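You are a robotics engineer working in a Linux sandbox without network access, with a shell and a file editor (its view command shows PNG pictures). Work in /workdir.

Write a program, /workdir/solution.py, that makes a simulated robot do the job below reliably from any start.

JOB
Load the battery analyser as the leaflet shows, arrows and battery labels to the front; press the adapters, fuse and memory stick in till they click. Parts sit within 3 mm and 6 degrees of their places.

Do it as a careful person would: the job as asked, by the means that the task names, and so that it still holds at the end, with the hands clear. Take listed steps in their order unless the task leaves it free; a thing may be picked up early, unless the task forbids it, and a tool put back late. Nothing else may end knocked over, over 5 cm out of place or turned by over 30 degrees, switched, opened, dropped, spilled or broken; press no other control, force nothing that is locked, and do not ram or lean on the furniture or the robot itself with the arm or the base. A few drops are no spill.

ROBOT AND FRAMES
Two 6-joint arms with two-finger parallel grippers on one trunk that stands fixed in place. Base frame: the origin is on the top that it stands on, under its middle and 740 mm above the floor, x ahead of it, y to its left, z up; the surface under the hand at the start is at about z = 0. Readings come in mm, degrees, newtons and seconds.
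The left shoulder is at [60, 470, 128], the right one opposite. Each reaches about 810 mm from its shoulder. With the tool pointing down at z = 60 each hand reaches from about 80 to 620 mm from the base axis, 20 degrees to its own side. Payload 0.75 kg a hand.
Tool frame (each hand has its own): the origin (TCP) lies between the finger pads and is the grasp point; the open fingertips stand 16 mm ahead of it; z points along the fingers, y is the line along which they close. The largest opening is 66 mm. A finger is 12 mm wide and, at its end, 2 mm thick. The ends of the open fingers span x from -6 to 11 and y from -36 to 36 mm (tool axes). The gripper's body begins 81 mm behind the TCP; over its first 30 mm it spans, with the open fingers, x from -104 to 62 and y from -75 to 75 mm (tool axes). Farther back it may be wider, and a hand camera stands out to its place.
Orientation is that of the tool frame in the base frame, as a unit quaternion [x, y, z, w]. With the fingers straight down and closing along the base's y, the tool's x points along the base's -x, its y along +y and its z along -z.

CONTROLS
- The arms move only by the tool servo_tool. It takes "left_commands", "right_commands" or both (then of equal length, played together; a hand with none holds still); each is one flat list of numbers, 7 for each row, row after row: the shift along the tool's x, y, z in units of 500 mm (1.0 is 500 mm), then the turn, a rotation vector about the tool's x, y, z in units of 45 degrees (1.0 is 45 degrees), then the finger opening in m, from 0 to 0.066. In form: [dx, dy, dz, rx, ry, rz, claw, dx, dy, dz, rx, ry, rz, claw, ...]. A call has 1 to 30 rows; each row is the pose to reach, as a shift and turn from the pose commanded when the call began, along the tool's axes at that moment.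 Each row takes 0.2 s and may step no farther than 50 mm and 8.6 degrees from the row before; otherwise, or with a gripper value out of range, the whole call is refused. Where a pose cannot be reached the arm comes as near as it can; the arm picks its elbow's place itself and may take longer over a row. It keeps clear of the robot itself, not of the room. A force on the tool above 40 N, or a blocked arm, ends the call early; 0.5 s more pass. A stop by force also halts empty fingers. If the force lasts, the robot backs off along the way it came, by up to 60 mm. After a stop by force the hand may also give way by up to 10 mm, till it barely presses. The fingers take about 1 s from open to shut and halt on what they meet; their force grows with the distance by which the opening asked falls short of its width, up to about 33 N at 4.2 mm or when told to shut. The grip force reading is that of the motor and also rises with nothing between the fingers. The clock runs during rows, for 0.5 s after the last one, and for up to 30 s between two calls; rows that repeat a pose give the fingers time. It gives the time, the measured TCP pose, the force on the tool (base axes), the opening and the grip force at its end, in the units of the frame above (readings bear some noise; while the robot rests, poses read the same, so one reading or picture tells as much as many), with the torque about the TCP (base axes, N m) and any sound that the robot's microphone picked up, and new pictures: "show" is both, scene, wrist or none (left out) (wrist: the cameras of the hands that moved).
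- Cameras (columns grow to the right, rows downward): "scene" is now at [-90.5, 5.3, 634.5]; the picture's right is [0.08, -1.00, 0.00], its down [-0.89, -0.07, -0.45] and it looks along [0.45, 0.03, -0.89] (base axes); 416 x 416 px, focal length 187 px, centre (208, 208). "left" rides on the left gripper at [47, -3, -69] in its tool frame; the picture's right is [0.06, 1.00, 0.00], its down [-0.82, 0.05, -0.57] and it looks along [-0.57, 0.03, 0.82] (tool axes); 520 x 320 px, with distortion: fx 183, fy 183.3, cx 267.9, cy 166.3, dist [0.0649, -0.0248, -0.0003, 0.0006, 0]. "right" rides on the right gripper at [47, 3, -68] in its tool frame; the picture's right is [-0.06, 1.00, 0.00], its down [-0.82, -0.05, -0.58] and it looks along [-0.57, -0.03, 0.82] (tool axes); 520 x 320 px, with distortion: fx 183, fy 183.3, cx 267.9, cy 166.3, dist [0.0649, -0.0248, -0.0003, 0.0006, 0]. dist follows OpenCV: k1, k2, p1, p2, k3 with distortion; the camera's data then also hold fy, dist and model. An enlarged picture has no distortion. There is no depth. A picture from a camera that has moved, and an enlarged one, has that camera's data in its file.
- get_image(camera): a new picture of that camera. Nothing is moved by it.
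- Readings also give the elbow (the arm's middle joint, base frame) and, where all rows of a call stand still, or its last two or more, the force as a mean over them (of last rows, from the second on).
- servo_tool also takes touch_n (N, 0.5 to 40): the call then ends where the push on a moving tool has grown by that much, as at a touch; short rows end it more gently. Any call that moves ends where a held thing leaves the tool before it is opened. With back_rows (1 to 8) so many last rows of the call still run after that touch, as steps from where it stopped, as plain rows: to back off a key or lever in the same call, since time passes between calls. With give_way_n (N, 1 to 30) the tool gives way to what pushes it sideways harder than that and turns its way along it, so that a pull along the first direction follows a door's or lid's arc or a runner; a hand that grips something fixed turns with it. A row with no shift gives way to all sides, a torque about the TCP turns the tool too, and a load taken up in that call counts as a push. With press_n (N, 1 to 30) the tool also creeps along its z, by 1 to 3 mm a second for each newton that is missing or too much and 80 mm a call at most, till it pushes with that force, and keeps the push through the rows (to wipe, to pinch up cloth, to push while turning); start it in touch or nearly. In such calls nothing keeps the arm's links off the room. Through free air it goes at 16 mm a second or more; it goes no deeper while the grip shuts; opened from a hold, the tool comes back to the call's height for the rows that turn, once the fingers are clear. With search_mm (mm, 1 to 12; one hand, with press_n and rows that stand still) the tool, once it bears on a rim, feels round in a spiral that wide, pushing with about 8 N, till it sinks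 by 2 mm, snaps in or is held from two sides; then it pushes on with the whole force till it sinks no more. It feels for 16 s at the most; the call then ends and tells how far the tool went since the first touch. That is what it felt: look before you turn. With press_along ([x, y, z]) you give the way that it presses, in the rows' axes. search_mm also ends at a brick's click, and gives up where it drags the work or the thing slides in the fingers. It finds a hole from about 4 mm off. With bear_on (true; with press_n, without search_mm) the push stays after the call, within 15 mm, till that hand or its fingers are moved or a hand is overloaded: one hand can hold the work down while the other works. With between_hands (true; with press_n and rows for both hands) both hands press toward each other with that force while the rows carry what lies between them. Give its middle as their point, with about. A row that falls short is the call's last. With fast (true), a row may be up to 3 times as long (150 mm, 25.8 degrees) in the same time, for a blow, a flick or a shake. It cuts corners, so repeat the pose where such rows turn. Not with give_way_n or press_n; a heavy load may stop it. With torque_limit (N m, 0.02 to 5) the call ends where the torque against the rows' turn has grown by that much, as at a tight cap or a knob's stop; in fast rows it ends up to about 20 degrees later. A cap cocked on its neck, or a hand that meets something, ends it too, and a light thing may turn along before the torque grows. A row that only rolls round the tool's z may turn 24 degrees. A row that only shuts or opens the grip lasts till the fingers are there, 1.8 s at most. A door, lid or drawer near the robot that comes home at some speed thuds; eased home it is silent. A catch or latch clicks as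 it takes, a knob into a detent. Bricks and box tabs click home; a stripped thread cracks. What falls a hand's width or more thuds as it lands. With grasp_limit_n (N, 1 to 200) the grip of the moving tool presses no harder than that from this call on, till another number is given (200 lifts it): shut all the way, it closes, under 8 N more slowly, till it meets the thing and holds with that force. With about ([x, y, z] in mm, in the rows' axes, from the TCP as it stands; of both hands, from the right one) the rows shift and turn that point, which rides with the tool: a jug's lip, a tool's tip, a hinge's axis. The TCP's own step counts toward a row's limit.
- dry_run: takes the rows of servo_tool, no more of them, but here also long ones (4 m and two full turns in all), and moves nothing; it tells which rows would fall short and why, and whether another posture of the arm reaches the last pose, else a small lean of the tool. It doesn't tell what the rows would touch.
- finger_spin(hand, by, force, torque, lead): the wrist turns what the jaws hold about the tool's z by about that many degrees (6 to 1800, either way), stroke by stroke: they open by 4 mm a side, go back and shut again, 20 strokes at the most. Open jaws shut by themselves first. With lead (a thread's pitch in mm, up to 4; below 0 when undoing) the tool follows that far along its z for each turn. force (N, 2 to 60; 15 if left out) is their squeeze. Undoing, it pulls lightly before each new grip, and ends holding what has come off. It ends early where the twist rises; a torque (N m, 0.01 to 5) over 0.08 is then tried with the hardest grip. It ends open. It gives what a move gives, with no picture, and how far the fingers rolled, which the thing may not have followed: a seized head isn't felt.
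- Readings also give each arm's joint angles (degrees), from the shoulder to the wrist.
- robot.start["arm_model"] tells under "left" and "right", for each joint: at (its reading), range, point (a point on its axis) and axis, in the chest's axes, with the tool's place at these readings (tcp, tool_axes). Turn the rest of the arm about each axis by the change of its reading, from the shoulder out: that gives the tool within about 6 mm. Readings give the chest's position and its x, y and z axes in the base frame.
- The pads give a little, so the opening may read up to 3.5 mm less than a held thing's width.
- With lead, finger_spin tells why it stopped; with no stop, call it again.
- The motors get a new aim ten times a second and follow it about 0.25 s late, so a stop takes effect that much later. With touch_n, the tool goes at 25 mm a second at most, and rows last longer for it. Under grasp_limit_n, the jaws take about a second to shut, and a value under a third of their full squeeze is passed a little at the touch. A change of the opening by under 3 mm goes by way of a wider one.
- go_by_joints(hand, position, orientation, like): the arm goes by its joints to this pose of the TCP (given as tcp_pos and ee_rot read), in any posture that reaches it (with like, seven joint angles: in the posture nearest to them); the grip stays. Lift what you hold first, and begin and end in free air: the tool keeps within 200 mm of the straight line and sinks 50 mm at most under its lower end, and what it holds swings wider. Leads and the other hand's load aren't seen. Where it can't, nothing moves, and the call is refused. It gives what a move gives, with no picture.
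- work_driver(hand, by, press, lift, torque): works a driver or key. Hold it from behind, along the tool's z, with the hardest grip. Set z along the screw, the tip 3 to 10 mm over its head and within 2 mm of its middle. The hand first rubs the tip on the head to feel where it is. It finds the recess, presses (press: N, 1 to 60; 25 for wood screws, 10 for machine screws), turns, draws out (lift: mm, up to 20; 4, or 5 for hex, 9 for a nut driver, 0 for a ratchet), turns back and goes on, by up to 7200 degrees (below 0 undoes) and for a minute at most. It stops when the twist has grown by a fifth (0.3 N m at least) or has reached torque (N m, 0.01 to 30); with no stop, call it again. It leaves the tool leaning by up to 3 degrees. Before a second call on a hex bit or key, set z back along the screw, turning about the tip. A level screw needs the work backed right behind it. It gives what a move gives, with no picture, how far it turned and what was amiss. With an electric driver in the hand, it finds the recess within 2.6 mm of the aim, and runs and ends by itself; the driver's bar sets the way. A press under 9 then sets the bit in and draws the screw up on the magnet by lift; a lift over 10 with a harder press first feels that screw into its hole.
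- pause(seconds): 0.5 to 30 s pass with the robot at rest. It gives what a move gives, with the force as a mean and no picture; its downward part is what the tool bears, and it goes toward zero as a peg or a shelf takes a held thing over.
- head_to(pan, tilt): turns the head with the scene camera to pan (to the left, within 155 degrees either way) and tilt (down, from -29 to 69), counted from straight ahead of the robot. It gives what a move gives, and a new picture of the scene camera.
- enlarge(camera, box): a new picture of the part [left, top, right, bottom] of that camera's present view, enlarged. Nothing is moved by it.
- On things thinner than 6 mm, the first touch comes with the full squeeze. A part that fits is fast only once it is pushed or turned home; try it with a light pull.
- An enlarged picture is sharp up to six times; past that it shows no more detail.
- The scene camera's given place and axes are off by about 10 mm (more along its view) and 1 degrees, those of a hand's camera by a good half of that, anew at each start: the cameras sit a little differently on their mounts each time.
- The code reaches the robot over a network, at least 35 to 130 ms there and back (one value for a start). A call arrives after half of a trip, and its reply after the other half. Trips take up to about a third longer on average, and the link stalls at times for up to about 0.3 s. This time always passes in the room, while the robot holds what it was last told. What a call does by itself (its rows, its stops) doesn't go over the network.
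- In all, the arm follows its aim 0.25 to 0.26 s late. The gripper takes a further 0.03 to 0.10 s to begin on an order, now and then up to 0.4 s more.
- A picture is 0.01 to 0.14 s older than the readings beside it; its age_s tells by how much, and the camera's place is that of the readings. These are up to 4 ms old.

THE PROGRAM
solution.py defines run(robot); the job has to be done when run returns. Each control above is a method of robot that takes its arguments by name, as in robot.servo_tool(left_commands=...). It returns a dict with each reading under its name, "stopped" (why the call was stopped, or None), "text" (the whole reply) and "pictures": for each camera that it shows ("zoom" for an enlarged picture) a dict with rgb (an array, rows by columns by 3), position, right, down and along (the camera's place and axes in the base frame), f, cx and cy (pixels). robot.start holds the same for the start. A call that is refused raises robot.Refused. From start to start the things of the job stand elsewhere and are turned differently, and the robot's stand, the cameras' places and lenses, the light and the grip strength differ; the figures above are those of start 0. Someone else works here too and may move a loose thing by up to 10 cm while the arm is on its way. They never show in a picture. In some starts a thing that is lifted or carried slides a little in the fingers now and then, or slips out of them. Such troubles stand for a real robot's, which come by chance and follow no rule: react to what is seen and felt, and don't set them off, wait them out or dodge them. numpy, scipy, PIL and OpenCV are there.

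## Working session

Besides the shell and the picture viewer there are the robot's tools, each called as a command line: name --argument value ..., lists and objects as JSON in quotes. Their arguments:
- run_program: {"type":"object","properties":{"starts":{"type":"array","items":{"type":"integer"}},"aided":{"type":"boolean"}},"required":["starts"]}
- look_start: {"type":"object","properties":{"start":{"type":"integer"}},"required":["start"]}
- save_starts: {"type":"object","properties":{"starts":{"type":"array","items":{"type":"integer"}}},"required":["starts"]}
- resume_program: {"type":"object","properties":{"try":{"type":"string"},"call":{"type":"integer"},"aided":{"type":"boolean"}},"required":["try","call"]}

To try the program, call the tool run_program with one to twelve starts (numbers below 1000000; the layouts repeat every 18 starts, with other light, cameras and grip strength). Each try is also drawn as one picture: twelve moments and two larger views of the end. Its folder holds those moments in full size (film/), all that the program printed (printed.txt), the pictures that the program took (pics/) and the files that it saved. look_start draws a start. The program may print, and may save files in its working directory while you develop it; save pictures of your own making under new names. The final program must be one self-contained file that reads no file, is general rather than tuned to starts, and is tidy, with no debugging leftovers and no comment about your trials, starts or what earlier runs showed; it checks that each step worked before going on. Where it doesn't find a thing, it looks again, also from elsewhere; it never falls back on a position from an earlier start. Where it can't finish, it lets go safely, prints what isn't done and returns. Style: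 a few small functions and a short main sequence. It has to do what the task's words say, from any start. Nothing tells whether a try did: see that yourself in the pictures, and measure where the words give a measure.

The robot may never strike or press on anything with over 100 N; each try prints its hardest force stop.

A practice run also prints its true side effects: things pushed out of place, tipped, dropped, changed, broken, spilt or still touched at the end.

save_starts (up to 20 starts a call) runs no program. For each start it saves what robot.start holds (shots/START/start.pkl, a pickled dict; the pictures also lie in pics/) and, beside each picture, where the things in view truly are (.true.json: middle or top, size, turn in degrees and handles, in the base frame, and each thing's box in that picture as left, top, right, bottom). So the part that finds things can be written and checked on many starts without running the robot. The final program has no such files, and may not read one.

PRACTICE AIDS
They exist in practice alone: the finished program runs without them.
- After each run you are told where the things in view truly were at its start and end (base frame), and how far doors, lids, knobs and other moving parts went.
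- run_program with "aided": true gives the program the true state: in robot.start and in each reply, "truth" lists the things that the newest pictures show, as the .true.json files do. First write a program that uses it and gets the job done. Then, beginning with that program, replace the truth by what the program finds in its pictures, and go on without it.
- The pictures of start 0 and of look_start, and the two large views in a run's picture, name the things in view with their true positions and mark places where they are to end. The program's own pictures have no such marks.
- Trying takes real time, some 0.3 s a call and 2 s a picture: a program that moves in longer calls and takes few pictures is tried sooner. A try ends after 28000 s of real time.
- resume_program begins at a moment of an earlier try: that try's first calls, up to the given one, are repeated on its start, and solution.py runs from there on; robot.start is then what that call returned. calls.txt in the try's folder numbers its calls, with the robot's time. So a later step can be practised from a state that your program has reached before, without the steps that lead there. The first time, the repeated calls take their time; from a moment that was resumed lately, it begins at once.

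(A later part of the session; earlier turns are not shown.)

```bash
cd /workdir; cat src/e_arm.py src/f_bench.py src/g_locate.py
```

```text
# ---------------------------------------------------------------- moving an arm

def in_steps(rows):
    """The rows of a move, with more put in where one would step too far."""
    counts = norm(np.diff(rows, axis=0, prepend=0).reshape(-1, 2, 3) / [[47], [8]], axis=2).max(1).astype(int) + 2
    return np.vstack([np.linspace(a, b, n)[1:] for a, b, n in zip([np.zeros(6), *rows], rows, counts)])


class Arm:
    """One arm, with a model of how its true pose differs from its readings."""

    def __init__(self, robot, side):
        self.robot, self.side = robot, side
        self.guess = np.r_[SHOULDERS[side], np.zeros(6)]
        self.model = self.guess       # the shoulder's place and the joints' offsets
        self.trim = np.zeros(6)       # what the last picture added to these offsets
        self.fixes = []
        self.sense = np.zeros(6)      # the way that each joint last turned
        self.opening = OPEN
        self.grey = GREY
        self.held, self.grip = None, None     # the part in the fingers and its pose in the tool frame
        self.tried = []                       # the tool poses at which it has set out to take or leave a part
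        self.read(robot.start)
        self.mount = inv(pose(SHOULDERS[side]) @ forward(self.joints)) @ read_camera(robot.start["pictures"][side])

    def read(self, reply):
        spin = Rotation.from_quat(reply[self.side + "_ee_rot"]).as_rotvec(degrees=True)
        self.joints = backward(pose(reply[self.side + "_tcp_pos"] - SHOULDERS[self.side], spin))
        self.width = reply[self.side + "_grip_width"]

    def tool_at(self, joints):
        return pose(self.model[:3]) @ forward(joints + self.model[3:] + self.trim)

    @property
    def tool(self):
        return self.tool_at(self.joints)

    def solve(self, tool):
        return backward(pose(-self.model[:3]) @ tool) - self.model[3:] - self.trim

    def learn(self, tool, info):
        """Takes in a measured pose of the tool."""
        doubt = inv(info + 1e-4 * np.eye(6)) + np.diag([1, 1, 1, 0.2, 0.2, 0.2])
        self.fixes.append((self.joints, tool, np.linalg.cholesky(inv(doubt)).T))
        joints, tools, weights = map(np.array, zip(*self.fixes))

        def misfit(model):
            errors = twist(inv(pose(model[:3]) @ forward(joints + model[3:])) @ tools)
            return np.r_[(weights @ errors[..., None]).ravel(), (model - self.guess) / [12, 12, 2, 1, 1, 1, 4, 4, 4]]

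        self.model = least_squares(misfit, self.model, loss="soft_l1").x
        self.trim = self.trim + self.solve(tool) - self.joints

    def picture(self):
        return View(self.robot.get_image(camera=self.side)["pictures"][self.side], self.tool @ self.mount, self.grey)

    def rows_for(self, path, senses):
        """The shifts and turns that lead to these joint angles, each aimed ahead by what the joints will lag."""
        return twist(inv(aim_for(self.joints, self.sense)) @ aim_for(np.array(path), np.array(senses)))

    def send(self, control, rows, **options):
        rows = np.c_[rows / [500, 500, 500, 45, 45, 45], np.full(len(rows), self.opening / 1000)]
        try:
            return control(**{self.side + "_commands": rows.ravel().tolist()}, **options)
        except self.robot.Refused as refusal:
            raise Setback(f"a move was refused: {refusal}") from None

    def may_reach(self, tool):
        """Whether the robot, which keeps clear of itself, would let the hand come there with a little to spare."""
        nearer = pose(5 * unit((self.model[:3] - tool[:3, 3]) * [1, 1, 0]) - 3 * Z) @ tool
        path = [*np.linspace(self.joints, self.solve(tool @ BACK_OFF), 9)[1:], self.solve(nearer)]
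        return "robot's body" not in self.send(self.robot.dry_run, self.rows_for(path, self.sense))["text"]

    def play(self, path, **options):
        """Goes along joint angles in one call."""
        senses = [self.sense]
        for step in np.diff([self.joints, *path], axis=0):
            senses.append(np.where(np.abs(step) > 0.015, np.sign(step), senses[-1]))
        reply = self.send(self.robot.servo_tool, in_steps(self.rows_for(path, senses[1:])), **options)
        self.sense = senses[-1]
        self.read(reply)
        return reply

    def follow(self, path):
        """Goes along joint angles through free air."""
        for first in range(0, len(path), 22):
            piece = path[first:first + 22]
            reply = self.play([*piece, piece[-1]])
            if reply["stopped"]:
                raise Setback(f"the {self.side} arm was stopped: {reply['stopped']}")
            if "out of reach" in reply["text"] and distance(self.tool, self.tool_at(piece[-1])) > 6:
                raise Setback(f"the {self.side} arm falls short")

    def line(self, target, step):
        """The joint angles along a straight way to a tool pose."""
        start = self.tool
        way = twist(inv(start) @ target)
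        count = int(max(norm(way[:3]) / step, norm(way[3:]) / 5)) + 1
        shares = np.arange(1, count + 1)[:, None] / count
        path = self.solve(start @ pose(shares * way[:3], shares * way[3:]))
        if joint_room(path).min() < -8:
            raise Setback(f"the {self.side} arm cannot reach")
        return path

    def go(self, target, step=12.0):
        """Goes straight to a tool pose, and once more if the arm stays far behind."""
        for _ in range(2):
            self.follow(self.line(target, step))
            if distance(self.tool, target) < 8:
                break

    def settle(self, target, onward, point=PINCH, within=0.6):
        """Lines up a point of the tool for a move onward: each joint comes from the side that this move needs."""
        if distance(self.tool, target) > 6:
            self.go(target, step=6.0)
        goal = self.solve(target)
        turning = self.solve(pose(10 * onward) @ target) - goal
        run_up = np.where(turning + 0.05 * self.sense < 0, RUN_UP, -RUN_UP)
        scatter = 0
        for _ in range(6):
            self.follow([goal + scatter + share * run_up for share in (1, 1, 0.5, 0)])
            error = ((self.tool - target) @ point)[:3, 3]
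            if norm(np.cross(error, onward)) < within and abs(error @ onward) < 4 * within:
                break
            scatter = np.clip((self.joints - goal) / 2, -0.12, 0.12)

    def press(self, force, seconds, **options):
        """Pushes straight down with so many newtons; says whether something clicked."""
        rows = [self.joints] * int(5 * seconds)
        reply = self.play(rows, press_n=force, press_along=(-self.tool[2, :3]).tolist(), **options)
        return any(sound in str(reply.get("heard")) for sound in ("snap", "click"))

    def set_fingers(self, opening):
        self.opening = opening
        self.play([self.joints] * 3)

    def grips(self):
        """Whether the fingers are still shut on the part."""
        width = np.abs(self.grip[1, :3]).round() @ self.held.size
        return self.opening == 0 and max(width - 5, 1.5) < self.width < width + 2.5


# ---------------------------------------------------------------- the bench and its cameras

class Bench:
    """The robot's arms and head, and where everything is believed to be."""

    def __init__(self, robot):
        self.robot = robot
        self.parts = leaflet_steps()
        self.arms = [Arm(robot, side) for side in SHOULDERS]
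        self.furniture = box(300, 0, 600, 800, 0, 150).solids     # a bound on all, till the analyser is found
        self.stand = STAND.solids
        self.scene = None         # the pose of the scene camera
        self.first_view = None    # the table as it was before anything was moved

    def carrier(self):
        """The arm that holds a part, if one does."""
        return next((arm for arm in self.arms if arm.held), None)

    def next_part(self):
        return self.carrier().held if self.carrier() else next((part for part in self.parts if not part.done), None)

    def things(self, but=None):
        """The solids of the parts that stand somewhere."""
        return np.concatenate([NOTHING] + [part.shape.solids @ inv(part.pose) for part in self.parts
                                           if part.pose is not None and part is not but])

    def obstacles(self, but=None):
        return np.concatenate([ANALYSER.solids, GROUND, self.furniture, self.things(but)])

    def screens(self, but=None):
        """All that may hide something from a camera, save the analyser; so does the shadow between shut fingers."""
        solids = [self.things(but)]
        for arm in self.arms:
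            jaws = fingers(arm.width - 6 if arm.held else arm.width)
            solids.append(np.concatenate([jaws.solids, PALM.solids[:3]]) @ inv(arm.tool))
            if arm.held not in (None, but):
                solids.append(arm.held.shape.solids @ inv(arm.tool @ arm.grip))
        return np.concatenate(solids)

    def zoom(self, view, camera, points, tile):
        """A view's part that shows the points, pieced together from enlarged tiles of that size."""
        pixels, tile = np.clip(view.project(np.reshape(points, (-1, 3))), 0, view.size - 1), np.array(tile)
        size = np.minimum(np.ptp(pixels, axis=0) // tile + 1, view.size // tile).astype(int) * tile
        corner = np.clip((pixels.min(0) + pixels.max(0) - size) / 2, 0, view.size - size).astype(int)
        lefts, tops = (range(corner[i], corner[i] + size[i], tile[i]) for i in (0, 1))
        rows = [[self.enlarged(view, camera, u, v, *tile.tolist()) for u in lefts] for v in tops]
        whole = np.vstack([np.hstack([picture["rgb"] for picture in row]) for row in rows])
        return View({**rows[0][0], "rgb": whole}, view.camera, view.grey)

    def enlarged(self, view, camera, u, v, width, height):
        """An enlarged picture, brought to the brightness of the view."""
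        picture = self.robot.enlarge(camera=camera, box=[u, v, u + width, v + height])["pictures"]["zoom"]
        gain = view.image[v:v + height, u:u + width].mean() / max(picture["rgb"].mean(), 1)
        return {**picture, "rgb": picture["rgb"] * gain}

    def look_down(self, points, tile):
        """The scene camera's enlarged view of the points; it follows the analyser, should that have crept."""
        view, screens = View(self.robot.get_image(camera="scene")["pictures"]["scene"], self.scene), self.screens()
        view.balance(np.concatenate([ANALYSER.solids, screens]))
        view = self.zoom(view, "scene", points, (tile, tile))
        found = fit([view], LANDMARKS, pose(), pose(), [1.5, 1.5, 0.01, 0.01, 0.01, 0.3], screens, reaches=(3, 2, 2))
        if found.quality > 0.7:
            self.scene = view.camera = inv(found.pose) @ view.camera
        return view

    def look(self, arm):
        """A picture of a hand's camera; where it shows the analyser, the arm's model is set right by it."""
        view, tool, screens = arm.picture(), arm.tool, self.screens()
        landmarks = join(LANDMARKS, *(moved(part.pose, part.shape) for part in self.parts[:len(BAYS)] if part.done))
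        known = len(arm.fixes) >= 3
        sigma = np.array([4, 4, 4, 1.5, 1.5, 1.5] if known else [25, 25, 25, 6, 6, 6])
        swings = np.pad(grid(*[span(3 if known else 12, 0.75)] * 2), ((0, 0), (3, 1)))
        found = search([view], landmarks, pose(), view.camera, sigma, screens, swings, 2.0)
        if found.quality > 0.5:
            found = fit([view], landmarks, found.pose, tool, sigma, screens, reaches=(2,))
            view.camera = inv(found.pose) @ view.camera
            arm.learn(inv(found.pose) @ tool, found.info - np.diag(1 / sigma ** 2))
        view.balance(np.concatenate([ANALYSER.solids, self.screens()]))
        arm.grey = view.grey
        return view


def find_analyser(bench, pan):
    """Places the scene camera, and roughly the arms, in the world frame; says whether that worked."""
    picture = bench.robot.head_to(pan=pan, tilt=55)["pictures"]["scene"]
    view, middle = View(picture, read_camera(picture)), pose((300, 0, 0))
    sigma = np.array([150, 150, 15, 1.5, 1.5, 4])
    shifts = np.pad(grid(span(170, 5), span(150, 5)), ((0, 0), (0, 4)))
    wide = bench.zoom(view, "scene", middle[:3, 3], (200, 200))
    found = search([wide], ANALYSER, middle, middle, sigma, NOTHING, shifts, 2.0)
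    views = [bench.zoom(view, "scene", apply(found.pose, (0, y, 40)), (100, 100)) for y in (40, -220)]
    found = fit(views, LANDMARKS, found.pose, found.pose, sigma, NOTHING)
    if found.quality < 0.5:
        return False
    base = -found.pose[:3, 3] * [1, 1, 0]
    bench.scene = view.camera = inv(found.pose) @ view.camera
    for arm in bench.arms:
        arm.model = arm.guess = arm.guess + np.r_[base, np.zeros(6)]
    stand = pose((160, 0, 0))
    shifts = np.pad(grid(span(60, 4), span(80, 4)), ((0, 0), (0, 4)))
    leaflet = search([view], LEAFLET, stand, stand, [40, 50, 0.1, 0.1, 0.1, 5], ANALYSER.solids, shifts, 1.2)
    bench.stand = moved(pose(base), STAND).solids
    bench.furniture = np.concatenate([moved(leaflet.pose, LEAFLET).solids, bench.stand, WALLS.solids])
    return True


def find_camera_mount(bench, arm):
    """Measures where a hand's camera sits, from the fingers in its picture; says whether that worked."""
    view = arm.picture()
    view.camera = arm.mount
    views = [view, bench.zoom(view, arm.side, -12 * Z, (247, 152))]
    shape, sigma = fingers(arm.width), np.array([8, 8, 8, 0.6, 0.6, 0.6])
    shifts = np.pad(grid(span(15, 1.5), span(15, 1.5), span(12, 3)), ((0, 0), (0, 3)))
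    found = search([view], shape, pose(), PINCH, sigma, NOTHING, shifts, 2.0)
    found = fit(views, shape, pose(), PINCH, sigma, NOTHING, twist(inv(PINCH) @ found.pose @ PINCH))
    if found.quality > 0.4:
        arm.mount = inv(found.pose) @ arm.mount
    return found.quality > 0.4


def calibrate(bench, arm):
    """Looks at the analyser from a few poses, to learn how the arm is off."""
    side = np.sign(SHOULDERS[arm.side][1])
    for y, z, lean, roll in ((170, 210, 0, 0), (110, 180, 15, 70), (170, 180, 10, -70), (100, 200, 30, -90)):
        tool = pose((-40, side * y, z)) @ turn(X, -side * lean) @ turn(Z, side * roll) @ DOWN
        if joint_room(arm.solve(tool)) > 0:
            travel(bench, arm, tool)
            bench.look(arm)
    if len(arm.fixes) < 2:
        raise Setback(f"the {arm.side} camera does not make out the analyser")
    park(bench, arm)


def get_ready(bench):
    """Clears the view, finds the analyser and measures the arms against it."""
    for arm in bench.arms:
        park(bench, arm)
        if not any(find_camera_mount(bench, arm) for _ in range(3)):
            raise Setback(f"the {arm.side} fingers are not made out")
    if not any(find_analyser(bench, pan) for pan in (0, 10, -10)):
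        raise Setback("the analyser is not found")
    for arm in bench.arms:
        calibrate(bench, arm)


# ---------------------------------------------------------------- finding the parts

FACES = [pose(), turn(X, 180), turn(X, 90), turn(X, -90), turn(Y, 90), turn(Y, -90)]
SHIFTS = np.pad(grid(span(0.5, 0.1), span(0.5, 0.1)), ((0, 0), (0, 4)))      # in parts of a part's size
TILTS = grid(span(3, 3), span(3, 3), [0], span(12, 6), span(12, 6), [0])
ASKEW = grid(span(6, 3), span(15, 3), [0], [0], span(8, 8), [0])
LOOSE = np.array([20, 20, 3, 6, 6, 10])      # the doubt in the rough pose of a loose part
STANDING = np.array([3, 3, 1.5, 3, 3, 4])    # the doubt in the pose of a part that was seen before
LEVEL = np.array([3, 3, 1.5, 0.8, 0.8, 4])
SEATED = np.array([1.2, 1.2, 1, 1.5, 1.5, 1.5])
SEEN, SURE = 0.42, 0.68                      # the qualities from which a part counts as made out, and beyond doubt


def resting_poses(part, view, spot, solids):
    """The poses in which the part would rest on a level surface with its middle in line with this spot."""
    ray, levels, poses = spot - view.eye, np.arange(ADAPTER_TOP, -1, -2), []
    for face in FACES:
        height = np.abs(face[2, :3]) @ part.size / 2
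        middles = view.eye + np.outer((levels + height - view.eye[2]) / ray[2], ray)
        under, over = (clearance(middles[:, None] + (gap - height) * Z, solids) for gap in (-0.7, 1.3))
        for middle in middles[(under < 0) & (over > 0) | (levels == 0) & ~((under < 0) & (over > 0)).any()]:
            poses += list(pose(middle) @ turn(Z, np.arange(0, 360, 15)) @ face @ inv(part.middle))
    return poses


def striking_spots(view, part, before, screens):
    """Where on the table the part's colour stands out most, from a view taken before or from its surroundings."""
    now, coarse = view.colours(TABLE), TABLE[1::3, 1::3]
    shown = np.float32(view.shows(coarse.reshape(-1, 3), screens)).reshape(coarse.shape[:2])
    shown = cv2.resize(cv2.erode(shown, np.ones((2, 2))), now.shape[1::-1])
    if before:
        change = np.abs(now - before.colours(TABLE)).max(-1)
    else:
        change = np.abs(now - np.median(now[shown >= shown.max()], axis=0)).max(-1)
        on_board = (np.abs(TABLE[..., :2]) < [128, 378]).all(-1)
        change = np.where(on_board, np.minimum(change, np.abs(now - 1).max(-1)), change)
    cues = np.clip(change / 0.2 - 0.5, 0, 1), likeness(now, part.colour, 0.7, 0.45) ** 2
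    scores = np.prod([cv2.GaussianBlur(cue * shown, (0, 0), np.median(part.size) / 9) for cue in cues], 0)
    peaks = (scores == cv2.dilate(scores, np.ones((11, 11)))) & (scores > 0.015)
    return TABLE[peaks][np.argsort(-scores[peaks])][:6]


def sighting_of(bench, part, views):
    return Sighting(part, views, np.concatenate([ANALYSER.solids, bench.furniture[:1], bench.screens(but=part)]))


def turned_over(part, T):
    return T @ part.middle @ turn(np.eye(3), 180) @ inv(part.middle)


def at_rest(sighting, found):
    """The fit with one face level, unless the part clearly leans."""
    axes = found.pose[:3, :3].T
    tilt = np.degrees(np.cross(max([*axes, *-axes], key=Z.dot), Z))
    level = about(pose((found.pose @ sighting.part.middle)[:3, 3]), np.r_[0, 0, 0, tilt]) @ found.pose
    return found if norm(tilt) > 8 else unless(sighting.refine(level, LEVEL), found, 1.15)


def identify(bench, sighting, spot):
    """The best fit of a part near a spot, whichever way it lies."""
    part, view, solids = sighting.part, sighting.views[0], bench.obstacles(but=sighting.part)
    found = sighting.best(resting_poses(part, view, spot, solids), LOOSE, SHIFTS * np.median(part.size))
    found = max(found, sighting.best([found.pose], LOOSE, TILTS), key=evidence)
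    found = max(found, *(sighting.refine(T, LOOSE) for T in turned_over(part, found.pose)), key=evidence)
    slides = np.outer(span(15, 0.5), unit((found.pose @ part.middle)[:3, 3] - view.eye))
    gaps = clearance(apply(found.pose, part.shape.skin[::3, :3]) + slides[:, None], solids)
    touching = pose(slides[(np.abs(gaps) + 0.1 * norm(slides, axis=1)).argmin()]) @ found.pose
    return at_rest(sighting, sighting.refine(touching, STANDING))


def recognise(bench, part, view, before=None):
    """Looks for a part anywhere in a view, and sets its pose if it is there."""
    screens = np.concatenate([bench.furniture, bench.screens(but=part), NOTHING if before else ANALYSER.solids])
    sighting, fits = sighting_of(bench, part, [view]), []
    for spot in striking_spots(view, part, before, screens):
        fits.append(identify(bench, sighting, spot))
        if fits[-1].quality > SURE:
            break
    fits = [found for found in fits if found.quality > SEEN]
    if fits:
        part.pose, part.loose = max(fits, key=evidence).pose, True


def confirm(bench, part, view):
    """Checks that the part is where it is believed to be, or else in its holder; if not, it counts as lost."""
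    def shows(T):
        found = sighting_of(bench, part, [view]).refine(T, STANDING)
        return found.quality > SEEN and distance(found.pose, T) < 5

    if part.pose is None or not shows(part.pose):
        part.pose, part.loose = part.holder.pose if part.holder and shows(part.holder.pose) else None, False


def find_in_socket(bench, part, view):
    """Looks for a part that stands askew in or on one of its sockets."""
    sockets = [each.pose for each in (part.goals[0], part.holder) if each]
    rocks = [pose(Z * lift) @ turn(X, angle) for lift in (3, 13) for angle in span(50, 10)]
    guesses = [T @ part.middle @ rock @ inv(part.middle) for T in sockets for rock in rocks]
    found = sighting_of(bench, part, [view]).best(guesses, LOOSE / [5, 5, 1, 1, 1, 2], ASKEW)
    if found.quality > SEEN:
        part.pose, part.loose = found.pose, True


def survey(bench):
    """Takes the arms out of the way, checks each part where it should be, and looks for those that are not."""
    for arm in bench.arms:
        park(bench, arm)
    view = bench.look_down(TABLE[::20, ::20], 104)
    for part in bench.parts:
        confirm(bench, part, view)
        if part.pose is None and bench.first_view:
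            find_in_socket(bench, part, view)
    for before, part in itertools.product([bench.first_view, None] if bench.first_view else [None], bench.parts):
        if part.pose is None:
            recognise(bench, part, view, before)
    bench.first_view = bench.first_view or view


def sweep(bench, part):
    """Looks for a part with the hands' cameras, where the scene camera cannot see."""
    for arm in bench.arms:
        side = np.sign(SHOULDERS[arm.side][1])
        for x, y in ((40, 110), (90, 330), (-150, 130), (-90, 480), (-330, 200)):
            tool = pose((x, side * y, 170)) @ turn(X, -side * 25 * (y < 120)) @ turn(Z, -side * 90) @ DOWN
            if joint_room(arm.solve(tool)) > 0:
                with suppress(Setback):
                    travel(bench, arm, tool)
                    recognise(bench, part, bench.look(arm))
            if part.pose is not None:
                return
        park(bench, arm)
    raise Setback("it is not found")
```

```bash
cd /workdir; cat src/h_plan.py src/i_handling.py; cat dev/dbg.py dev/mk.sh
```

```text
# ---------------------------------------------------------------- planning

Move = namedtuple("Move", "arm grasp width seat")


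def travel(bench, arm, tool):
    """Goes to a tool pose by the joints, in the lowest arc that keeps well clear of everything."""
    start, joints, obstacles = arm.joints, arm.solve(tool), bench.obstacles()
    points = np.vstack([gripper_points(opening)[::3] for opening in (arm.width, max(arm.width, arm.opening))])
    if arm.held:
        points = np.vstack([points, apply(arm.grip, arm.held.shape.skin[::7, :3])])
    shares, best = np.linspace(0, 1, 61)[:, None], None
    for arc in (0, 3, 6, 10, 15, 22, 30):
        dense = start + (joints - start) * (3 - 2 * shares) * shares ** 2
        dense[:, 1] -= arc * np.sin(np.pi * shares[:, 0]) ** 0.8
        tools = arm.tool_at(dense)
        way = np.r_[0, np.cumsum(distance(tools[:-1], tools[1:], 240))]
        marks = np.linspace(0, way[-1], int(way[-1] / 24) + 2)
        path = np.stack([np.interp(marks, way, angles) for angles in dense.T], 1)
        gaps = np.array([leeway(T, points, obstacles) for T in arm.tool_at(path)])
        wanted = np.minimum(30, np.minimum(gaps[0] + 0.2 * marks, gaps[-1] + 0.2 * (way[-1] - marks)))
        lack = (wanted - gaps).max()
        if best is None or lack < best[0]:
            best = lack, gaps[1:].min() - min(gaps[0], 0), path
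        if lack < 3:
            break
    if best[1] < -5.5:
        raise Setback(f"the {arm.side} arm finds no free way")
    arm.follow(best[2][1:])
    if way[-1] > 100:
        arm.trim = np.zeros(6)


def park(bench, arm):
    tool = pose(arm.guess[:3] + [270, -np.sign(SHOULDERS[arm.side][1]) * 50, 150]) @ DOWN
    if distance(arm.tool, tool) > 25:
        travel(bench, arm, tool)


def grasps(part):
    """Tool poses in the part's frame, and the widths that they close on."""
    choices = grid((0, 1), span(180, 5)[1:], (0, 180), (0, -20, 20) if part.size[1] > 55 else (0,))
    wide, lean, flip, aside = choices[choices[:, 0] * choices[:, 3] == 0].T
    height = np.where(np.abs(lean) <= 135, part.size[2] - min(10, 0.29 * part.size[2] + 1.5), part.size[2] / 2 + 4)
    off_table = wide * max(0, 7.5 - part.size[0] / 2) * np.clip(2 * np.sin(np.radians(lean)), -1, 1)
    leaning = pose(np.c_[off_table, aside, height], np.where(wide[:, None], Y, X) * lean[:, None])
    return leaning @ turn(Z, flip + 90 * (1 - wide)) @ DOWN @ inv(PINCH), part.size[wide.astype(int)]


def jaw_gap(width):
    return min(width + 14, OPEN)


def reach_costs(arm, tools):
    """How awkward it is to take or leave a part at these tool poses; those that were tried in vain cost more."""
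    costs = np.full(len(tools), np.inf)
    lean = np.degrees(np.arccos(np.clip(-tools[:, 2, 2], -1, 1)))
    fair = lean < 62
    if fair.any():
        room = joint_room(arm.solve(np.stack([tools[fair], tools[fair] @ BACK_OFF, LIFT @ tools[fair]]))).min(0)
        tries = sum(np.exp(-(distance(tools[fair], tool, 60) / 20) ** 2) for tool in arm.tried)
        costs[fair] = (lean[fair] / 30) ** 2 + np.where(room > 0, 3 * np.exp(-np.abs(room) / 8), np.inf)
        costs[fair] += 2.5 * np.maximum(tries - 1, 0)
    return costs


def crowding(bench, arm, tool, points, obstacles):
    """The cost of how near the open gripper comes to things, at a grasp and on its ways there and back."""
    ways = [tool @ pose(-back * Z) for back in (0, 15, 30, 45)] + [pose(up * Z) @ tool for up in (15, 35)]
    gap = min(leeway(T, points, obstacles) for T in ways)
    if gap < -5.5 or leeway(tool, points, bench.stand) < 80 and not arm.may_reach(tool):
        return np.inf
    return 0.5 * np.exp(-gap / 2) + 2 * max(-gap, 0)


def blindness(bench, part, seat, grasp):
    """The cost of the hand hiding a part from the scene camera just over a socket; it counts for slender parts."""
    over = pose(Z * (seat.depth + 10)) @ seat.pose
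    share = hidden(apply(over, part.shape.skin[::9, :3]), bench.scene[:3, 3], PALM.solids @ inv(over @ grasp)).mean()
    return 0.4 * share * part.size[2] / part.size[0] if seat.depth else 0


def spare_seats(bench, part):
    """Where a part may be set down to be taken anew: in its holder, or on free and level spots."""
    spots = TABLE[5::10, 5:155:10].reshape(-1, 3).copy()
    outside = (np.abs(spots[:, :2]) - [120, 370]).max(1)
    spots[outside > 0, 2] = 0
    room = clearance(spots[:, None] + 20 * Z, np.concatenate([ANALYSER.solids, bench.furniture, bench.things(part)]))
    scores = np.where((room > 55) & (np.abs(outside) > 42), np.minimum(room, 100) - 0.2 * norm(spots, axis=1), -np.inf)
    seats = [part.holder._replace(pose=part.holder.pose @ turn(Z, yaw)) for yaw in (0, 180) if part.holder]
    for spot, face in itertools.product(spots[best_apart(scores, spots, 150, 6)], FACES):
        height = np.abs(face[2, :3]) @ part.size
        if height < 4 * part.size.min():
            poses = pose(spot + Z * height / 2) @ turn(Z, np.arange(0, 360, 30)) @ face @ inv(part.middle)
            seats += [Seat(T) for T in poses]
    return seats


def first_move(bench, part, seats, tolls):
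    """The cost and the first move of the cheapest way from where the part is, by the seats, to one without toll."""
    (tools, widths), carrier = grasps(part), bench.carrier()
    if carrier:
        tools, widths = np.concatenate([inv(carrier.grip)[None], tools]), np.r_[carrier.width + 1, widths]
    aside = np.abs((tools @ PINCH)[:, 1, 3])
    flaws = 0.5 * (widths > part.size[0] + 5) + aside / 30
    points = {width: gripper_points(jaw_gap(width)) for width in set(widths)}
    obstacles = bench.obstacles(but=part)
    places = [pose() if carrier else part.pose] + [each.pose for each in seats]
    costs = np.array([np.concatenate([reach_costs(arm, T @ tools) + flaws for arm in bench.arms]) for T in places])
    costs[1:] *= [[1 + each.clicks] for each in seats]
    costs[1:] += np.outer([each.depth > 0 for each in seats], np.tile((aside / 6) ** 2, 2))
    tolls, checked = np.r_[np.inf, tolls], set()
    if carrier:
        in_hand = bench.arms.index(carrier) * len(tools)
        costs[0], costs[0, in_hand], checked = np.inf, 0, {(0, in_hand)}
    while True:
        rest = [np.where(tolls == 0, 0, np.inf)]
        for _ in range(3):
            onward = (costs + rest[-1][:, None]).min(0)
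            rest.append(np.minimum(rest[-1], (costs + onward).min(1) + tolls))
        total, here, steps = (costs[0] + costs + rest[-1][:, None]).min(), 0, []
        if np.isinf(total):
            return total, None
        while not steps or tolls[here] > 0:
            there, choice = np.unravel_index((costs[here] + costs + rest.pop()[:, None]).argmin(), costs.shape)
            steps += [(here, choice), (there, choice)]
            here = there
        if checked.issuperset(steps):
            there, (side, g) = steps[1][0], divmod(steps[1][1], len(tools))
            return total, Move(bench.arms[side], tools[g], widths[g], seats[there - 1])
        for place, choice in set(steps) - checked:
            side, g = divmod(choice, len(tools))
            tool = places[place] @ tools[g]
            costs[place, choice] += crowding(bench, bench.arms[side], tool, points[widths[g]], obstacles)
            costs[place, choice] += blindness(bench, part, seats[place - 1], tools[g]) if place else 0
        checked.update(steps)


def plan(bench, part, goals):
    """The next move: straight to one of the goals if that is easy, else perhaps by way of a spare seat."""
    cost, move = first_move(bench, part, goals, [0] * len(goals))
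    if cost > 7:
        spare = spare_seats(bench, part)
        tolls = [0] * len(goals) + [2.5 if each.depth else 3.5 for each in spare]
        cost, move = first_move(bench, part, goals + spare, tolls)
    if move is None:
        raise Setback("no grasp leads to its place")
    return move


# ---------------------------------------------------------------- picking and placing

NUDGES = np.insert(grid(span(10, 2), span(10, 2), span(6, 6), span(6, 6)), [3, 3], 0, axis=1)
SLIDES = np.insert(grid(span(9, 1.5), span(12, 1.5), span(20, 4)), [1, 2, 3], 0, axis=1)
IN_HAND = np.array([2, 0.7, 2, 2, 4, 1.5])      # the doubt in how a part sits in the fingers, in the tool's axes


def close_look(bench, arm, point):
    """The view of a hand's camera, enlarged round a point."""
    return bench.zoom(bench.look(arm), arm.side, point, (260, 160))


def look_at(bench, arm, part, first):
    """Refines a standing part's pose with the hand's camera; at first sight it may prove to lie another way."""
    middle = (part.pose @ part.middle)[:3, 3]
    sighting = sighting_of(bench, part, [close_look(bench, arm, middle)])
    found = sighting.refine(part.pose, STANDING if part.loose else SEATED)
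    if part.loose and first:
        found = unless(found, sighting.best([part.pose], STANDING * 2, NUDGES), 1.0)
        turned = (sighting.refine(T, STANDING) for T in turned_over(part, found.pose))
        found = unless(found, max(turned, key=evidence), 1.2)
        if found.quality < SURE:
            found = unless(found, identify(bench, sighting, middle), 1.3)
    elif found.quality < SURE:
        found = unless(found, sighting.best([part.pose], STANDING, NUDGES / 3), 1.4)
    if part.loose:
        found = at_rest(sighting, found)
    if found.quality < SEEN:
        raise Setback("it is not where it was seen")
    part.pose = found.pose


def pick(bench, part, move):
    """Takes the part and lifts it, unless it proves to lie so differently that it needs a new plan."""
    arm, planned = move.arm, part.pose
    arm.tried.append(planned @ move.grasp)
    arm.opening = jaw_gap(move.width)
    travel(bench, arm, planned @ move.grasp @ BACK_OFF)
    look_at(bench, arm, part, first=True)
    if distance(planned, part.pose) > 5 or part.done:
        return
    arm.settle(part.pose @ move.grasp @ pose(-22 * Z), arm.tool[:3, 2], within=2.0)
    look_at(bench, arm, part, first=False)
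    arm.settle(part.pose @ move.grasp @ pose(-17 * Z), arm.tool[:3, 2], within=1.0)
    arm.go(part.pose @ move.grasp, step=4.0)
    arm.set_fingers(0.0)
    arm.held, arm.grip, part.pose, part.home = part, inv(move.grasp), None, False
    if not arm.grips():
        raise Setback("the fingers did not close on it")
    arm.go(LIFT @ arm.tool, step=6.0)


def look_in_hand(bench, arm, first):
    """Measures how the part sits in the fingers; at first sight it may prove to be turned over."""
    part = arm.held
    middle = (arm.tool @ arm.grip @ part.middle)[:3, 3]
    sighting = sighting_of(bench, part, [close_look(bench, arm, middle), bench.look_down(middle, 70)])
    held, pivot = arm.tool @ arm.grip, arm.tool @ PINCH
    found = sighting.refine(held, IN_HAND if first else IN_HAND / 2, pivot)
    found = unless(found, sighting.best([held], IN_HAND * 2, SLIDES, pivot), 1.2)
    if found.quality < SEEN:
        found = unless(found, sighting.best([held], IN_HAND * 4, SLIDES * 2, pivot), 1.3)
    if first and part.loose:
        turned = (sighting.refine(T, IN_HAND, pivot) for T in turned_over(part, found.pose))
        found = unless(found, max(turned, key=evidence), 1.3)
    if not arm.grips():
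        raise Setback("it has slipped out")
    if found.quality > SEEN:
        arm.grip = inv(arm.tool) @ found.pose


def line_up(bench, arm, seat):
    """Brings the part just over its seat; says whether it still sits in the fingers as planned."""
    planned, over = arm.grip, pose(Z * (seat.depth + 4)) @ seat.pose
    travel(bench, arm, pose(18 * Z) @ over @ inv(arm.grip))
    arm.settle(pose(14 * Z) @ over @ inv(arm.grip), -Z, arm.grip, within=3.0)
    look_in_hand(bench, arm, first=True)
    for _ in range(5):
        if distance(planned, arm.grip) > 6:
            return False
        arm.settle(over @ inv(arm.grip), -Z, arm.grip)
        look_in_hand(bench, arm, first=False)
        error = twist(inv(over) @ arm.tool @ arm.grip)
        if not seat.depth or norm(error[:2]) < 0.8 and norm(error[3:]) < 2:
            break
    return True


def sink(bench, arm, seat):
    """Lowers the part into its socket, feeling for the opening if need be; one that latches is pressed till it clicks."""
    def entered():
        error = (arm.tool @ arm.grip - seat.pose)[:3, 3]
        return error[2] < (seat.depth - 2.5 if seat.clicks else 4) and norm(error[:2]) < 6

    clicked = arm.press(5, 2.4)
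    if not entered():
        clicked |= arm.press(9, 2, search_mm=3)
    if seat.clicks and entered():
        clicked = clicked or arm.press(20, 2) or arm.press(20, 2, search_mm=3) or arm.press(27, 2)
    arm.press(1, 1)
    if seat.clicks:
        return clicked
    look_in_hand(bench, arm, first=False)
    return distance(arm.tool @ arm.grip, seat.pose) < 5.5


def place(bench, part, move):
    """Puts the part in its seat, lets go and sees whether it stands there."""
    arm, seat = move.arm, move.seat
    arm.tried.append(seat.pose @ move.grasp)
    if not line_up(bench, arm, seat):
        return
    if not seat.depth:
        arm.go(seat.pose @ inv(arm.grip), step=1.5)
    elif not sink(bench, arm, seat):
        raise Setback("it does not go home")
    arm.set_fingers(jaw_gap(move.width))
    arm.held, part.pose, part.loose, part.home = None, seat.pose, not seat.depth, True
    arm.go(arm.tool @ BACK_OFF, step=8.0)
    look_at(bench, arm, part, first=True)
    if part.done:
        part.pose = seat.pose


def draw_back(bench, arm):
    """Lifts a hand away from whatever it is near; if it has lost hold of its part, it opens first."""
    if arm.held and not arm.grips():
        arm.held = None
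        arm.set_fingers(min(arm.width + 12, OPEN))
    if leeway(arm.tool, gripper_points(arm.width), bench.obstacles()) < 70:
        arm.go(LIFT @ arm.tool, step=5.0)


# ---------------------------------------------------------------- the job

MOST_TRIES = 30      # for one part


def take_stock(bench):
    """Draws the hands back and, unless one still holds a part, looks over the whole bench."""
    for arm in bench.arms:
        draw_back(bench, arm)
    if not bench.carrier():
        survey(bench)


def advance(bench, part, goals):
    """Makes the next move on a part's way to one of the goals."""
    if part.pose is None and not bench.carrier():
        return sweep(bench, part)
    move = plan(bench, part, goals)
    for arm in bench.arms:
        if arm is not move.arm:
            park(bench, arm)
    (place if move.arm.held else pick)(bench, part, move)


def load(bench):
    """Works through the leaflet's steps till a look over the bench shows all in place, or one will not work."""
    tries, going_well = Counter(), False
    while tries[part := bench.next_part()] < MOST_TRIES:
        tries[part] += 1
        try:
            if part and going_well:
                advance(bench, part, part.goals)
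            else:
                take_stock(bench)
                if not bench.next_part():
                    return
            going_well = True
        except Setback as setback:
            print(f"{part.name}: {setback}" if part else setback)
            going_well = False


def let_go(bench, arm):
    """Sets down what a hand still holds, on a spare seat or else straight below it, and takes the hand clear."""
    for _ in range(3):
        with suppress(Setback):
            draw_back(bench, arm)
            if arm.held:
                advance(bench, arm.held, spare_seats(bench, arm.held))
    with suppress(Setback):
        if arm.held:
            for _ in range(3):
                arm.press(2, 6)
            arm.held = None
            arm.set_fingers(min(arm.width + 12, OPEN))
            draw_back(bench, arm)
        park(bench, arm)


def run(robot):
    bench = Bench(robot)
    try:
        get_ready(bench)
        load(bench)
    except Setback as setback:
        print(setback)
    for arm in bench.arms:
        let_go(bench, arm)
    undone = [part.name for part in bench.parts if not part.done]
    print("not done: " + ", ".join(undone) if undone else "the analyser is loaded")


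# ================= debugging wrappers (never part of the final program)
import pickle, time, traceback
np.set_printoptions(precision=1, suppress=True, linewidth=200)
LOG, FITS, QUAL, PLAYS, NOTES = [], [], [], [], []
class Spy:
    def __init__(s, robot): s.r = robot; s.start = robot.start; s.Refused = robot.Refused; s.n = 0; s.truth = {}; s.last = None; s.t = 0; s.note(robot.start)
    def note(s, reply):
        s.fresh = {t['name']: t for t in reply.get('truth') or []}; s.truth.update(s.fresh); s.t = reply.get('time_s', s.t)
    def __getattr__(s, name):
        def call(**kw):
            s.n += 1
            try: reply = getattr(s.r, name)(**kw)
            except s.r.Refused as e:
                print('REFUSED', s.n, name, e); raise
            s.note(reply); s.last = reply
            LOG.append((name, kw, {k: v for k, v in reply.items() if k != 'pictures'}))
            if name == 'servo_tool':
                side = 'left' if 'left_commands' in kw else 'right'
                extra = [l for l in reply['text'].split('\n') if not l.startswith(('time_s', 'left', 'right', 'chest', 'head', 'truth', 'stops so far', 'stopped'))]
                opts = {k: v for k, v in kw.items() if 'commands' not in k and k != 'press_along'}
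                if opts or extra or reply['stopped']:
                    print(f'   #{s.n}', side, opts, 'F', reply[side + '_force'], 'w', reply[side + '_grip_width'], (reply['stopped'] or '')[28:100], extra)
            return reply
        return call
def true_pose(spy, name):
    t = spy.truth[name]; a = spy.truth['battery analyser']['centre']
    return pose(np.array(t['centre']) - [a[0], a[1], 0], Z * (t['yaw'] + 90))
def tell(part, T):
    if T is None: return 'None'
    s = f'{twist(T @ part.middle)}'
    if part.name in SPY.truth and 'battery analyser' in SPY.truth: s += f" true {twist(true_pose(SPY, part.name))[[0, 1, 2, 5]]} tilt {SPY.truth[part.name]['tilt']}"
    return s
_search = search
def search(views, shape, T, pivot, sigma, others, twists, blur):
    f = _search(views, shape, T, pivot, sigma, others, twists, blur); QUAL.append(f'a{f.quality:.2f}'); return f
_best, _refine, DEPTH = Sighting.best, Sighting.refine, []
def best(self, guesses, sigma, twists, pivot=None):
    DEPTH.append(1); f = _best(self, guesses, sigma, twists, pivot); DEPTH.pop()
    return keep_fit(self, f, 'b', guesses, sigma, twists, pivot)
def refine(self, T, sigma, pivot=None, start=np.zeros(6)):
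    f = _refine(self, T, sigma, pivot, start)
    return f if DEPTH else keep_fit(self, f, '', [T], sigma, None, pivot)
Sighting.refine = refine
def keep_fit(self, f, tag, guesses, sigma, twists, pivot):
    QUAL.append(f'{tag}{f.quality:.2f}/{f.extent:.0f}'.replace('0.', '.'))
    FITS.append(dict(n=SPY.n, part=self.part.name, views=[keep_view(v) for v in self.views], guesses=np.array(guesses), sigma=sigma, pivot=pivot, others=self.others, pose=f.pose, quality=f.quality, extent=f.extent,
                     truth=(true_pose(SPY, self.part.name), SPY.truth[self.part.name]['tilt']) if self.part.name in SPY.truth else None))
    return f
Sighting.best = best
VIEWS = []
def keep_view(v):
    if not hasattr(v, 'index'):
        v.index = len(VIEWS); VIEWS.append(dict(jpg=cv2.imencode('.jpg', v.raw.clip(0, 255).astype('uint8'), [cv2.IMWRITE_JPEG_QUALITY, 95])[1], **{k: getattr(v, k) for k in ('camera', 'grey', 'size', 'focal', 'centre', 'lens')}))
    return v.index
_vinit = View.__init__
def _vi(self, picture, *a): _vinit(self, picture, *a); self.raw = picture['rgb']
View.__init__ = _vi
def wrap(name, after):
    inner = globals()[name]
    def outer(*a, **k):
        QUAL.clear(); out = 'raised'
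        try: out = inner(*a, **k)
        finally: after(out, *a)
        return out
    globals()[name] = outer
def q(): return ' '.join(QUAL)
wrap('look_at', lambda o, b, arm, part, *r: print(f' #{SPY.n} look_at', q(), tell(part, part.pose)))
wrap('look_in_hand', lambda o, b, arm, *r: print(f' #{SPY.n} in_hand', q(), tell(arm.held, arm.tool @ arm.grip), 'w', arm.width))
def _plan(m, b, part, goals):
    if m == 'raised': return
    here = part.pose if part.pose is not None else m.arm.tool @ m.arm.grip
    print(f'#{SPY.n} t={SPY.t:.0f} PLAN', part.name, m.arm.side, 'w', m.width, 'z', (here @ m.grasp)[:3, 2].round(2).tolist(), '->', twist(m.seat.pose), 'z', (m.seat.pose @ m.grasp)[:3, 2].round(2).tolist(), 'q', m.arm.solve(m.seat.pose @ m.grasp).round())
wrap('plan', _plan)
wrap('calibrate', lambda o, b, arm: print(f'#{SPY.n} calibrate', arm.side, q(), arm.model, twist(arm.mount)))
wrap('find_camera_mount', lambda o, b, arm: print(f'#{SPY.n} mount', q(), o))
wrap('find_analyser', lambda o, b, pan: print(f'#{SPY.n} analyser', q(), b.arms[0].guess[:3] - SHOULDERS['left']))
def _survey(o, b):
    print(f'#{SPY.n} t={SPY.t:.0f} survey', q())
    for p in b.parts:
        if not p.done: print('     ', p.name, tell(p, p.pose))
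wrap('survey', _survey)
_play = Arm.play
def _p(self, path, **o):
    a = (self.side, self.joints.copy(), self.sense.copy(), np.array(path), o); r = _play(self, path, **o); PLAYS.append((SPY.n, *a, self.joints.copy(), r['stopped']))
    if o and self.held: print('      part at', tell(self.held, self.tool @ self.grip))
    return r
Arm.play = _p
_settle = Arm.settle
def _s(self, target, onward, point=PINCH, within=0.6):
    n = SPY.n; _settle(self, target, onward, point, within)
    if within < 0.7: print(f'   settle x{SPY.n - n}', ((self.tool - target) @ point)[:3, 3])
Arm.settle = _s
_binit = Bench.__init__
def _b(self, robot):
    global BENCH; BENCH = self; _binit(self, robot)
Bench.__init__ = _b
SETBACKS = []
def _sb(self, text): SETBACKS.append(f'#{SPY.n} {text}'); Exception.__init__(self, text)
Setback.__init__ = _sb
_run = run
def run(robot):
    global SPY
    SPY = Spy(robot); t0 = time.process_time()
    try: _run(SPY)
    except Exception: traceback.print_exc(file=__import__('sys').stdout)
    finally:
        pickle.dump(dict(log=LOG, fits=FITS, plays=PLAYS, views=VIEWS), open('data.pkl', 'wb'))
        print(' ' * 2000 + f'\nEND calls {SPY.n} t {SPY.t:.0f} cpu {time.process_time() - t0:.0f} setbacks {SETBACKS} not done {[p.name for p in BENCH.parts if not p.done]}')
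#!/bin/bash
cd /workdir
if [ "$1" = dbg ]; then cat src/[a-y]_*.py dev/dbg.py > solution.py; else cat src/[a-y]_*.py > solution.py; fi
python3 -c "import ast;ast.parse(open('solution.py').read())" && wc -l solution.py
```

```bash
cd /workdir; cat dev/t13.py; python3 dev/t13.py 023_start1 376 436 "battery analyser" | cut -c1-200 | head -70
```

```text
exec(open('/workdir/dev/show.py').read().split("if __name__")[0])
d=load_run(sys.argv[1]); lo,hi=map(int,sys.argv[2:4]); name=sys.argv[4]; side=sys.argv[5] if len(sys.argv)>5 else 'left'
for n,(c,kw,r) in enumerate(d['log'],1):
    if lo<=n<=hi and c=='servo_tool':
        t=[t for t in r.get('truth') or [] if name in t['name']]
        print(n,r.get('time_s'),'w',r[side+'_grip_width'],'ff',r[side+'_finger_force'],'F',r[side+'_force'],'tcp',r[side+'_tcp_pos'],[(x['centre'],x['yaw'],x['tilt']) for x in t])
380 532.7 w 53.9 ff 0.1 F [-0.5, -0.5, -0.1] tcp [330.6, 408.0, 279.5] [([367.0, 50.0, 40.0], -90.0, 0)]
381 534.3 w 53.9 ff 0.0 F [-0.4, -0.2, -0.1] tcp [330.6, 408.0, 279.5] [([367.0, 50.0, 40.0], -90.0, 0)]
386 537.3 w 53.9 ff 0.1 F [0.3, -0.4, -0.5] tcp [330.6, 408.0, 279.5] [([367.0, 50.0, 40.0], -90.0, 0)]
387 539.2 w 53.9 ff 0.1 F [0.2, 0.2, -0.5] tcp [330.6, 408.0, 279.5] [([367.0, 50.0, 40.0], -90.0, 0)]
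```

```bash
cd /workdir; cat dev/v.py; python3 dev/v.py 023_start1:358 023_start1:370 023_start1:378 023_start1:406
```

```text
exec(open('/workdir/dev/show.py').read().split("if __name__")[0])
# v.py run:n[:k] ... ; draws the fit, refined by the present code
ims=[]; cache={}
for a in sys.argv[1:]:
    run,n,*k=a.split(':'); d=cache.setdefault(run,None) or cache.update({run:load_run(run)}) or cache[run]
    f=[f for f in d['fits'] if f['n']==int(n)][int(k[0]) if k else 0]; p=PARTS[f['part']]
    for i in f['views']:
        v=view_of(d,i); s=Sighting(p,[v],f['others']); s.close=view_of(d,f['views'][0]).eye[2]<400
        e=fit([v],p.shape,f['pose'],f['pose'],np.full(6,.01),f['others'],reaches=(2,))
        print(a,p.name,'px/mm %.1f'%v.pixels_per_mm(f['pose'][:3,3]),'edge %.2f ext %.0f'%(e.quality,e.extent),'col',s.colours(f['pose'],pose()[None])[:,0])
    ims+=tile(d,f,half=max(p.size)*.75,px=350)
sheet(ims,'/workdir/view/a.png',4)Traceback (most recent call last):
  File "/workdir/dev/v.py", line 6, in <module>
    f=[f for f in d['fits'] if f['n']==int(n)][int(k[0]) if k else 0]; p=PARTS[f['part']]
      ~~~~~~~~~~~~~~~~~~~~~~~~~~~~~~~~~~~~~~~~^^^^^^^^^^^^^^^^^^^^^^^
IndexError: list index out of range
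```

```bash
cd /workdir; cat dev/show.py; ls runs | tail -20
```

```text
exec(open('/workdir/dev/lib.py').read())
# show.py RUN [call numbers...]: the fits of a run
def load_run(run):
    d=pickle.load(open(glob.glob(f'/workdir/runs/{run}*/data.pkl')[0],'rb')); return d
def view_of(d,i):
    r=d['views'][i]; v=View(dict(rgb=cv2.imdecode(r['jpg'],1),f=1,cx=0,cy=0),r['camera'],r['grey'])
    v.focal,v.centre,v.lens=r['focal'],r['centre'],r['lens']; return v
PARTS={p.name:p for p in leaflet_steps()}
def tile(d,f,T=None,half=55,px=330):
    out=[];p=PARTS[f['part']];T=f['pose'] if T is None else T
    for i in f['views']:
        v=view_of(d,i); c=(T@p.middle)[:3,3]; sc=float(np.clip(px/2/half/v.pixels_per_mm(c),0.5,5))
        im=draw(v,moved(T,p.shape),f['others'],scale=sc)
        im=cv2.resize(crop(im,v,c,half,sc),(px,px))
        cv2.putText(im,f"#{f['n']} {f['quality']:.2f}",(4,16),0,.5,(255,255,0),1); out.append(im)
    return out
def sheet(ims,name,cols=4):
    ims=ims+[np.zeros_like(ims[0])]*(-len(ims)%cols)
    cv2.imwrite(name,np.vstack([np.hstack(ims[i:i+cols]) for i in range(0,len(ims),cols)])[...,::-1])
if __name__=='__main__':
    d=load_run(sys.argv[1]); ns=list(map(int,sys.argv[2:])); ims=[]
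    for n in ns:
        fs=[f for f in d['fits'] if f['n']==n]
        for f in fs[:2]: ims+=tile(d,f)
    sheet(ims,'/workdir/view/a.png')
018_start15
018_start16
018_start17
018_start2
018_start4
019_start2
020_start1
020_start13
020_start14
020_start15
020_start17
020_start4
021_start4
022_start15
023_start0
023_start1
023_start13
023_start14
023_start17
023_start2
```

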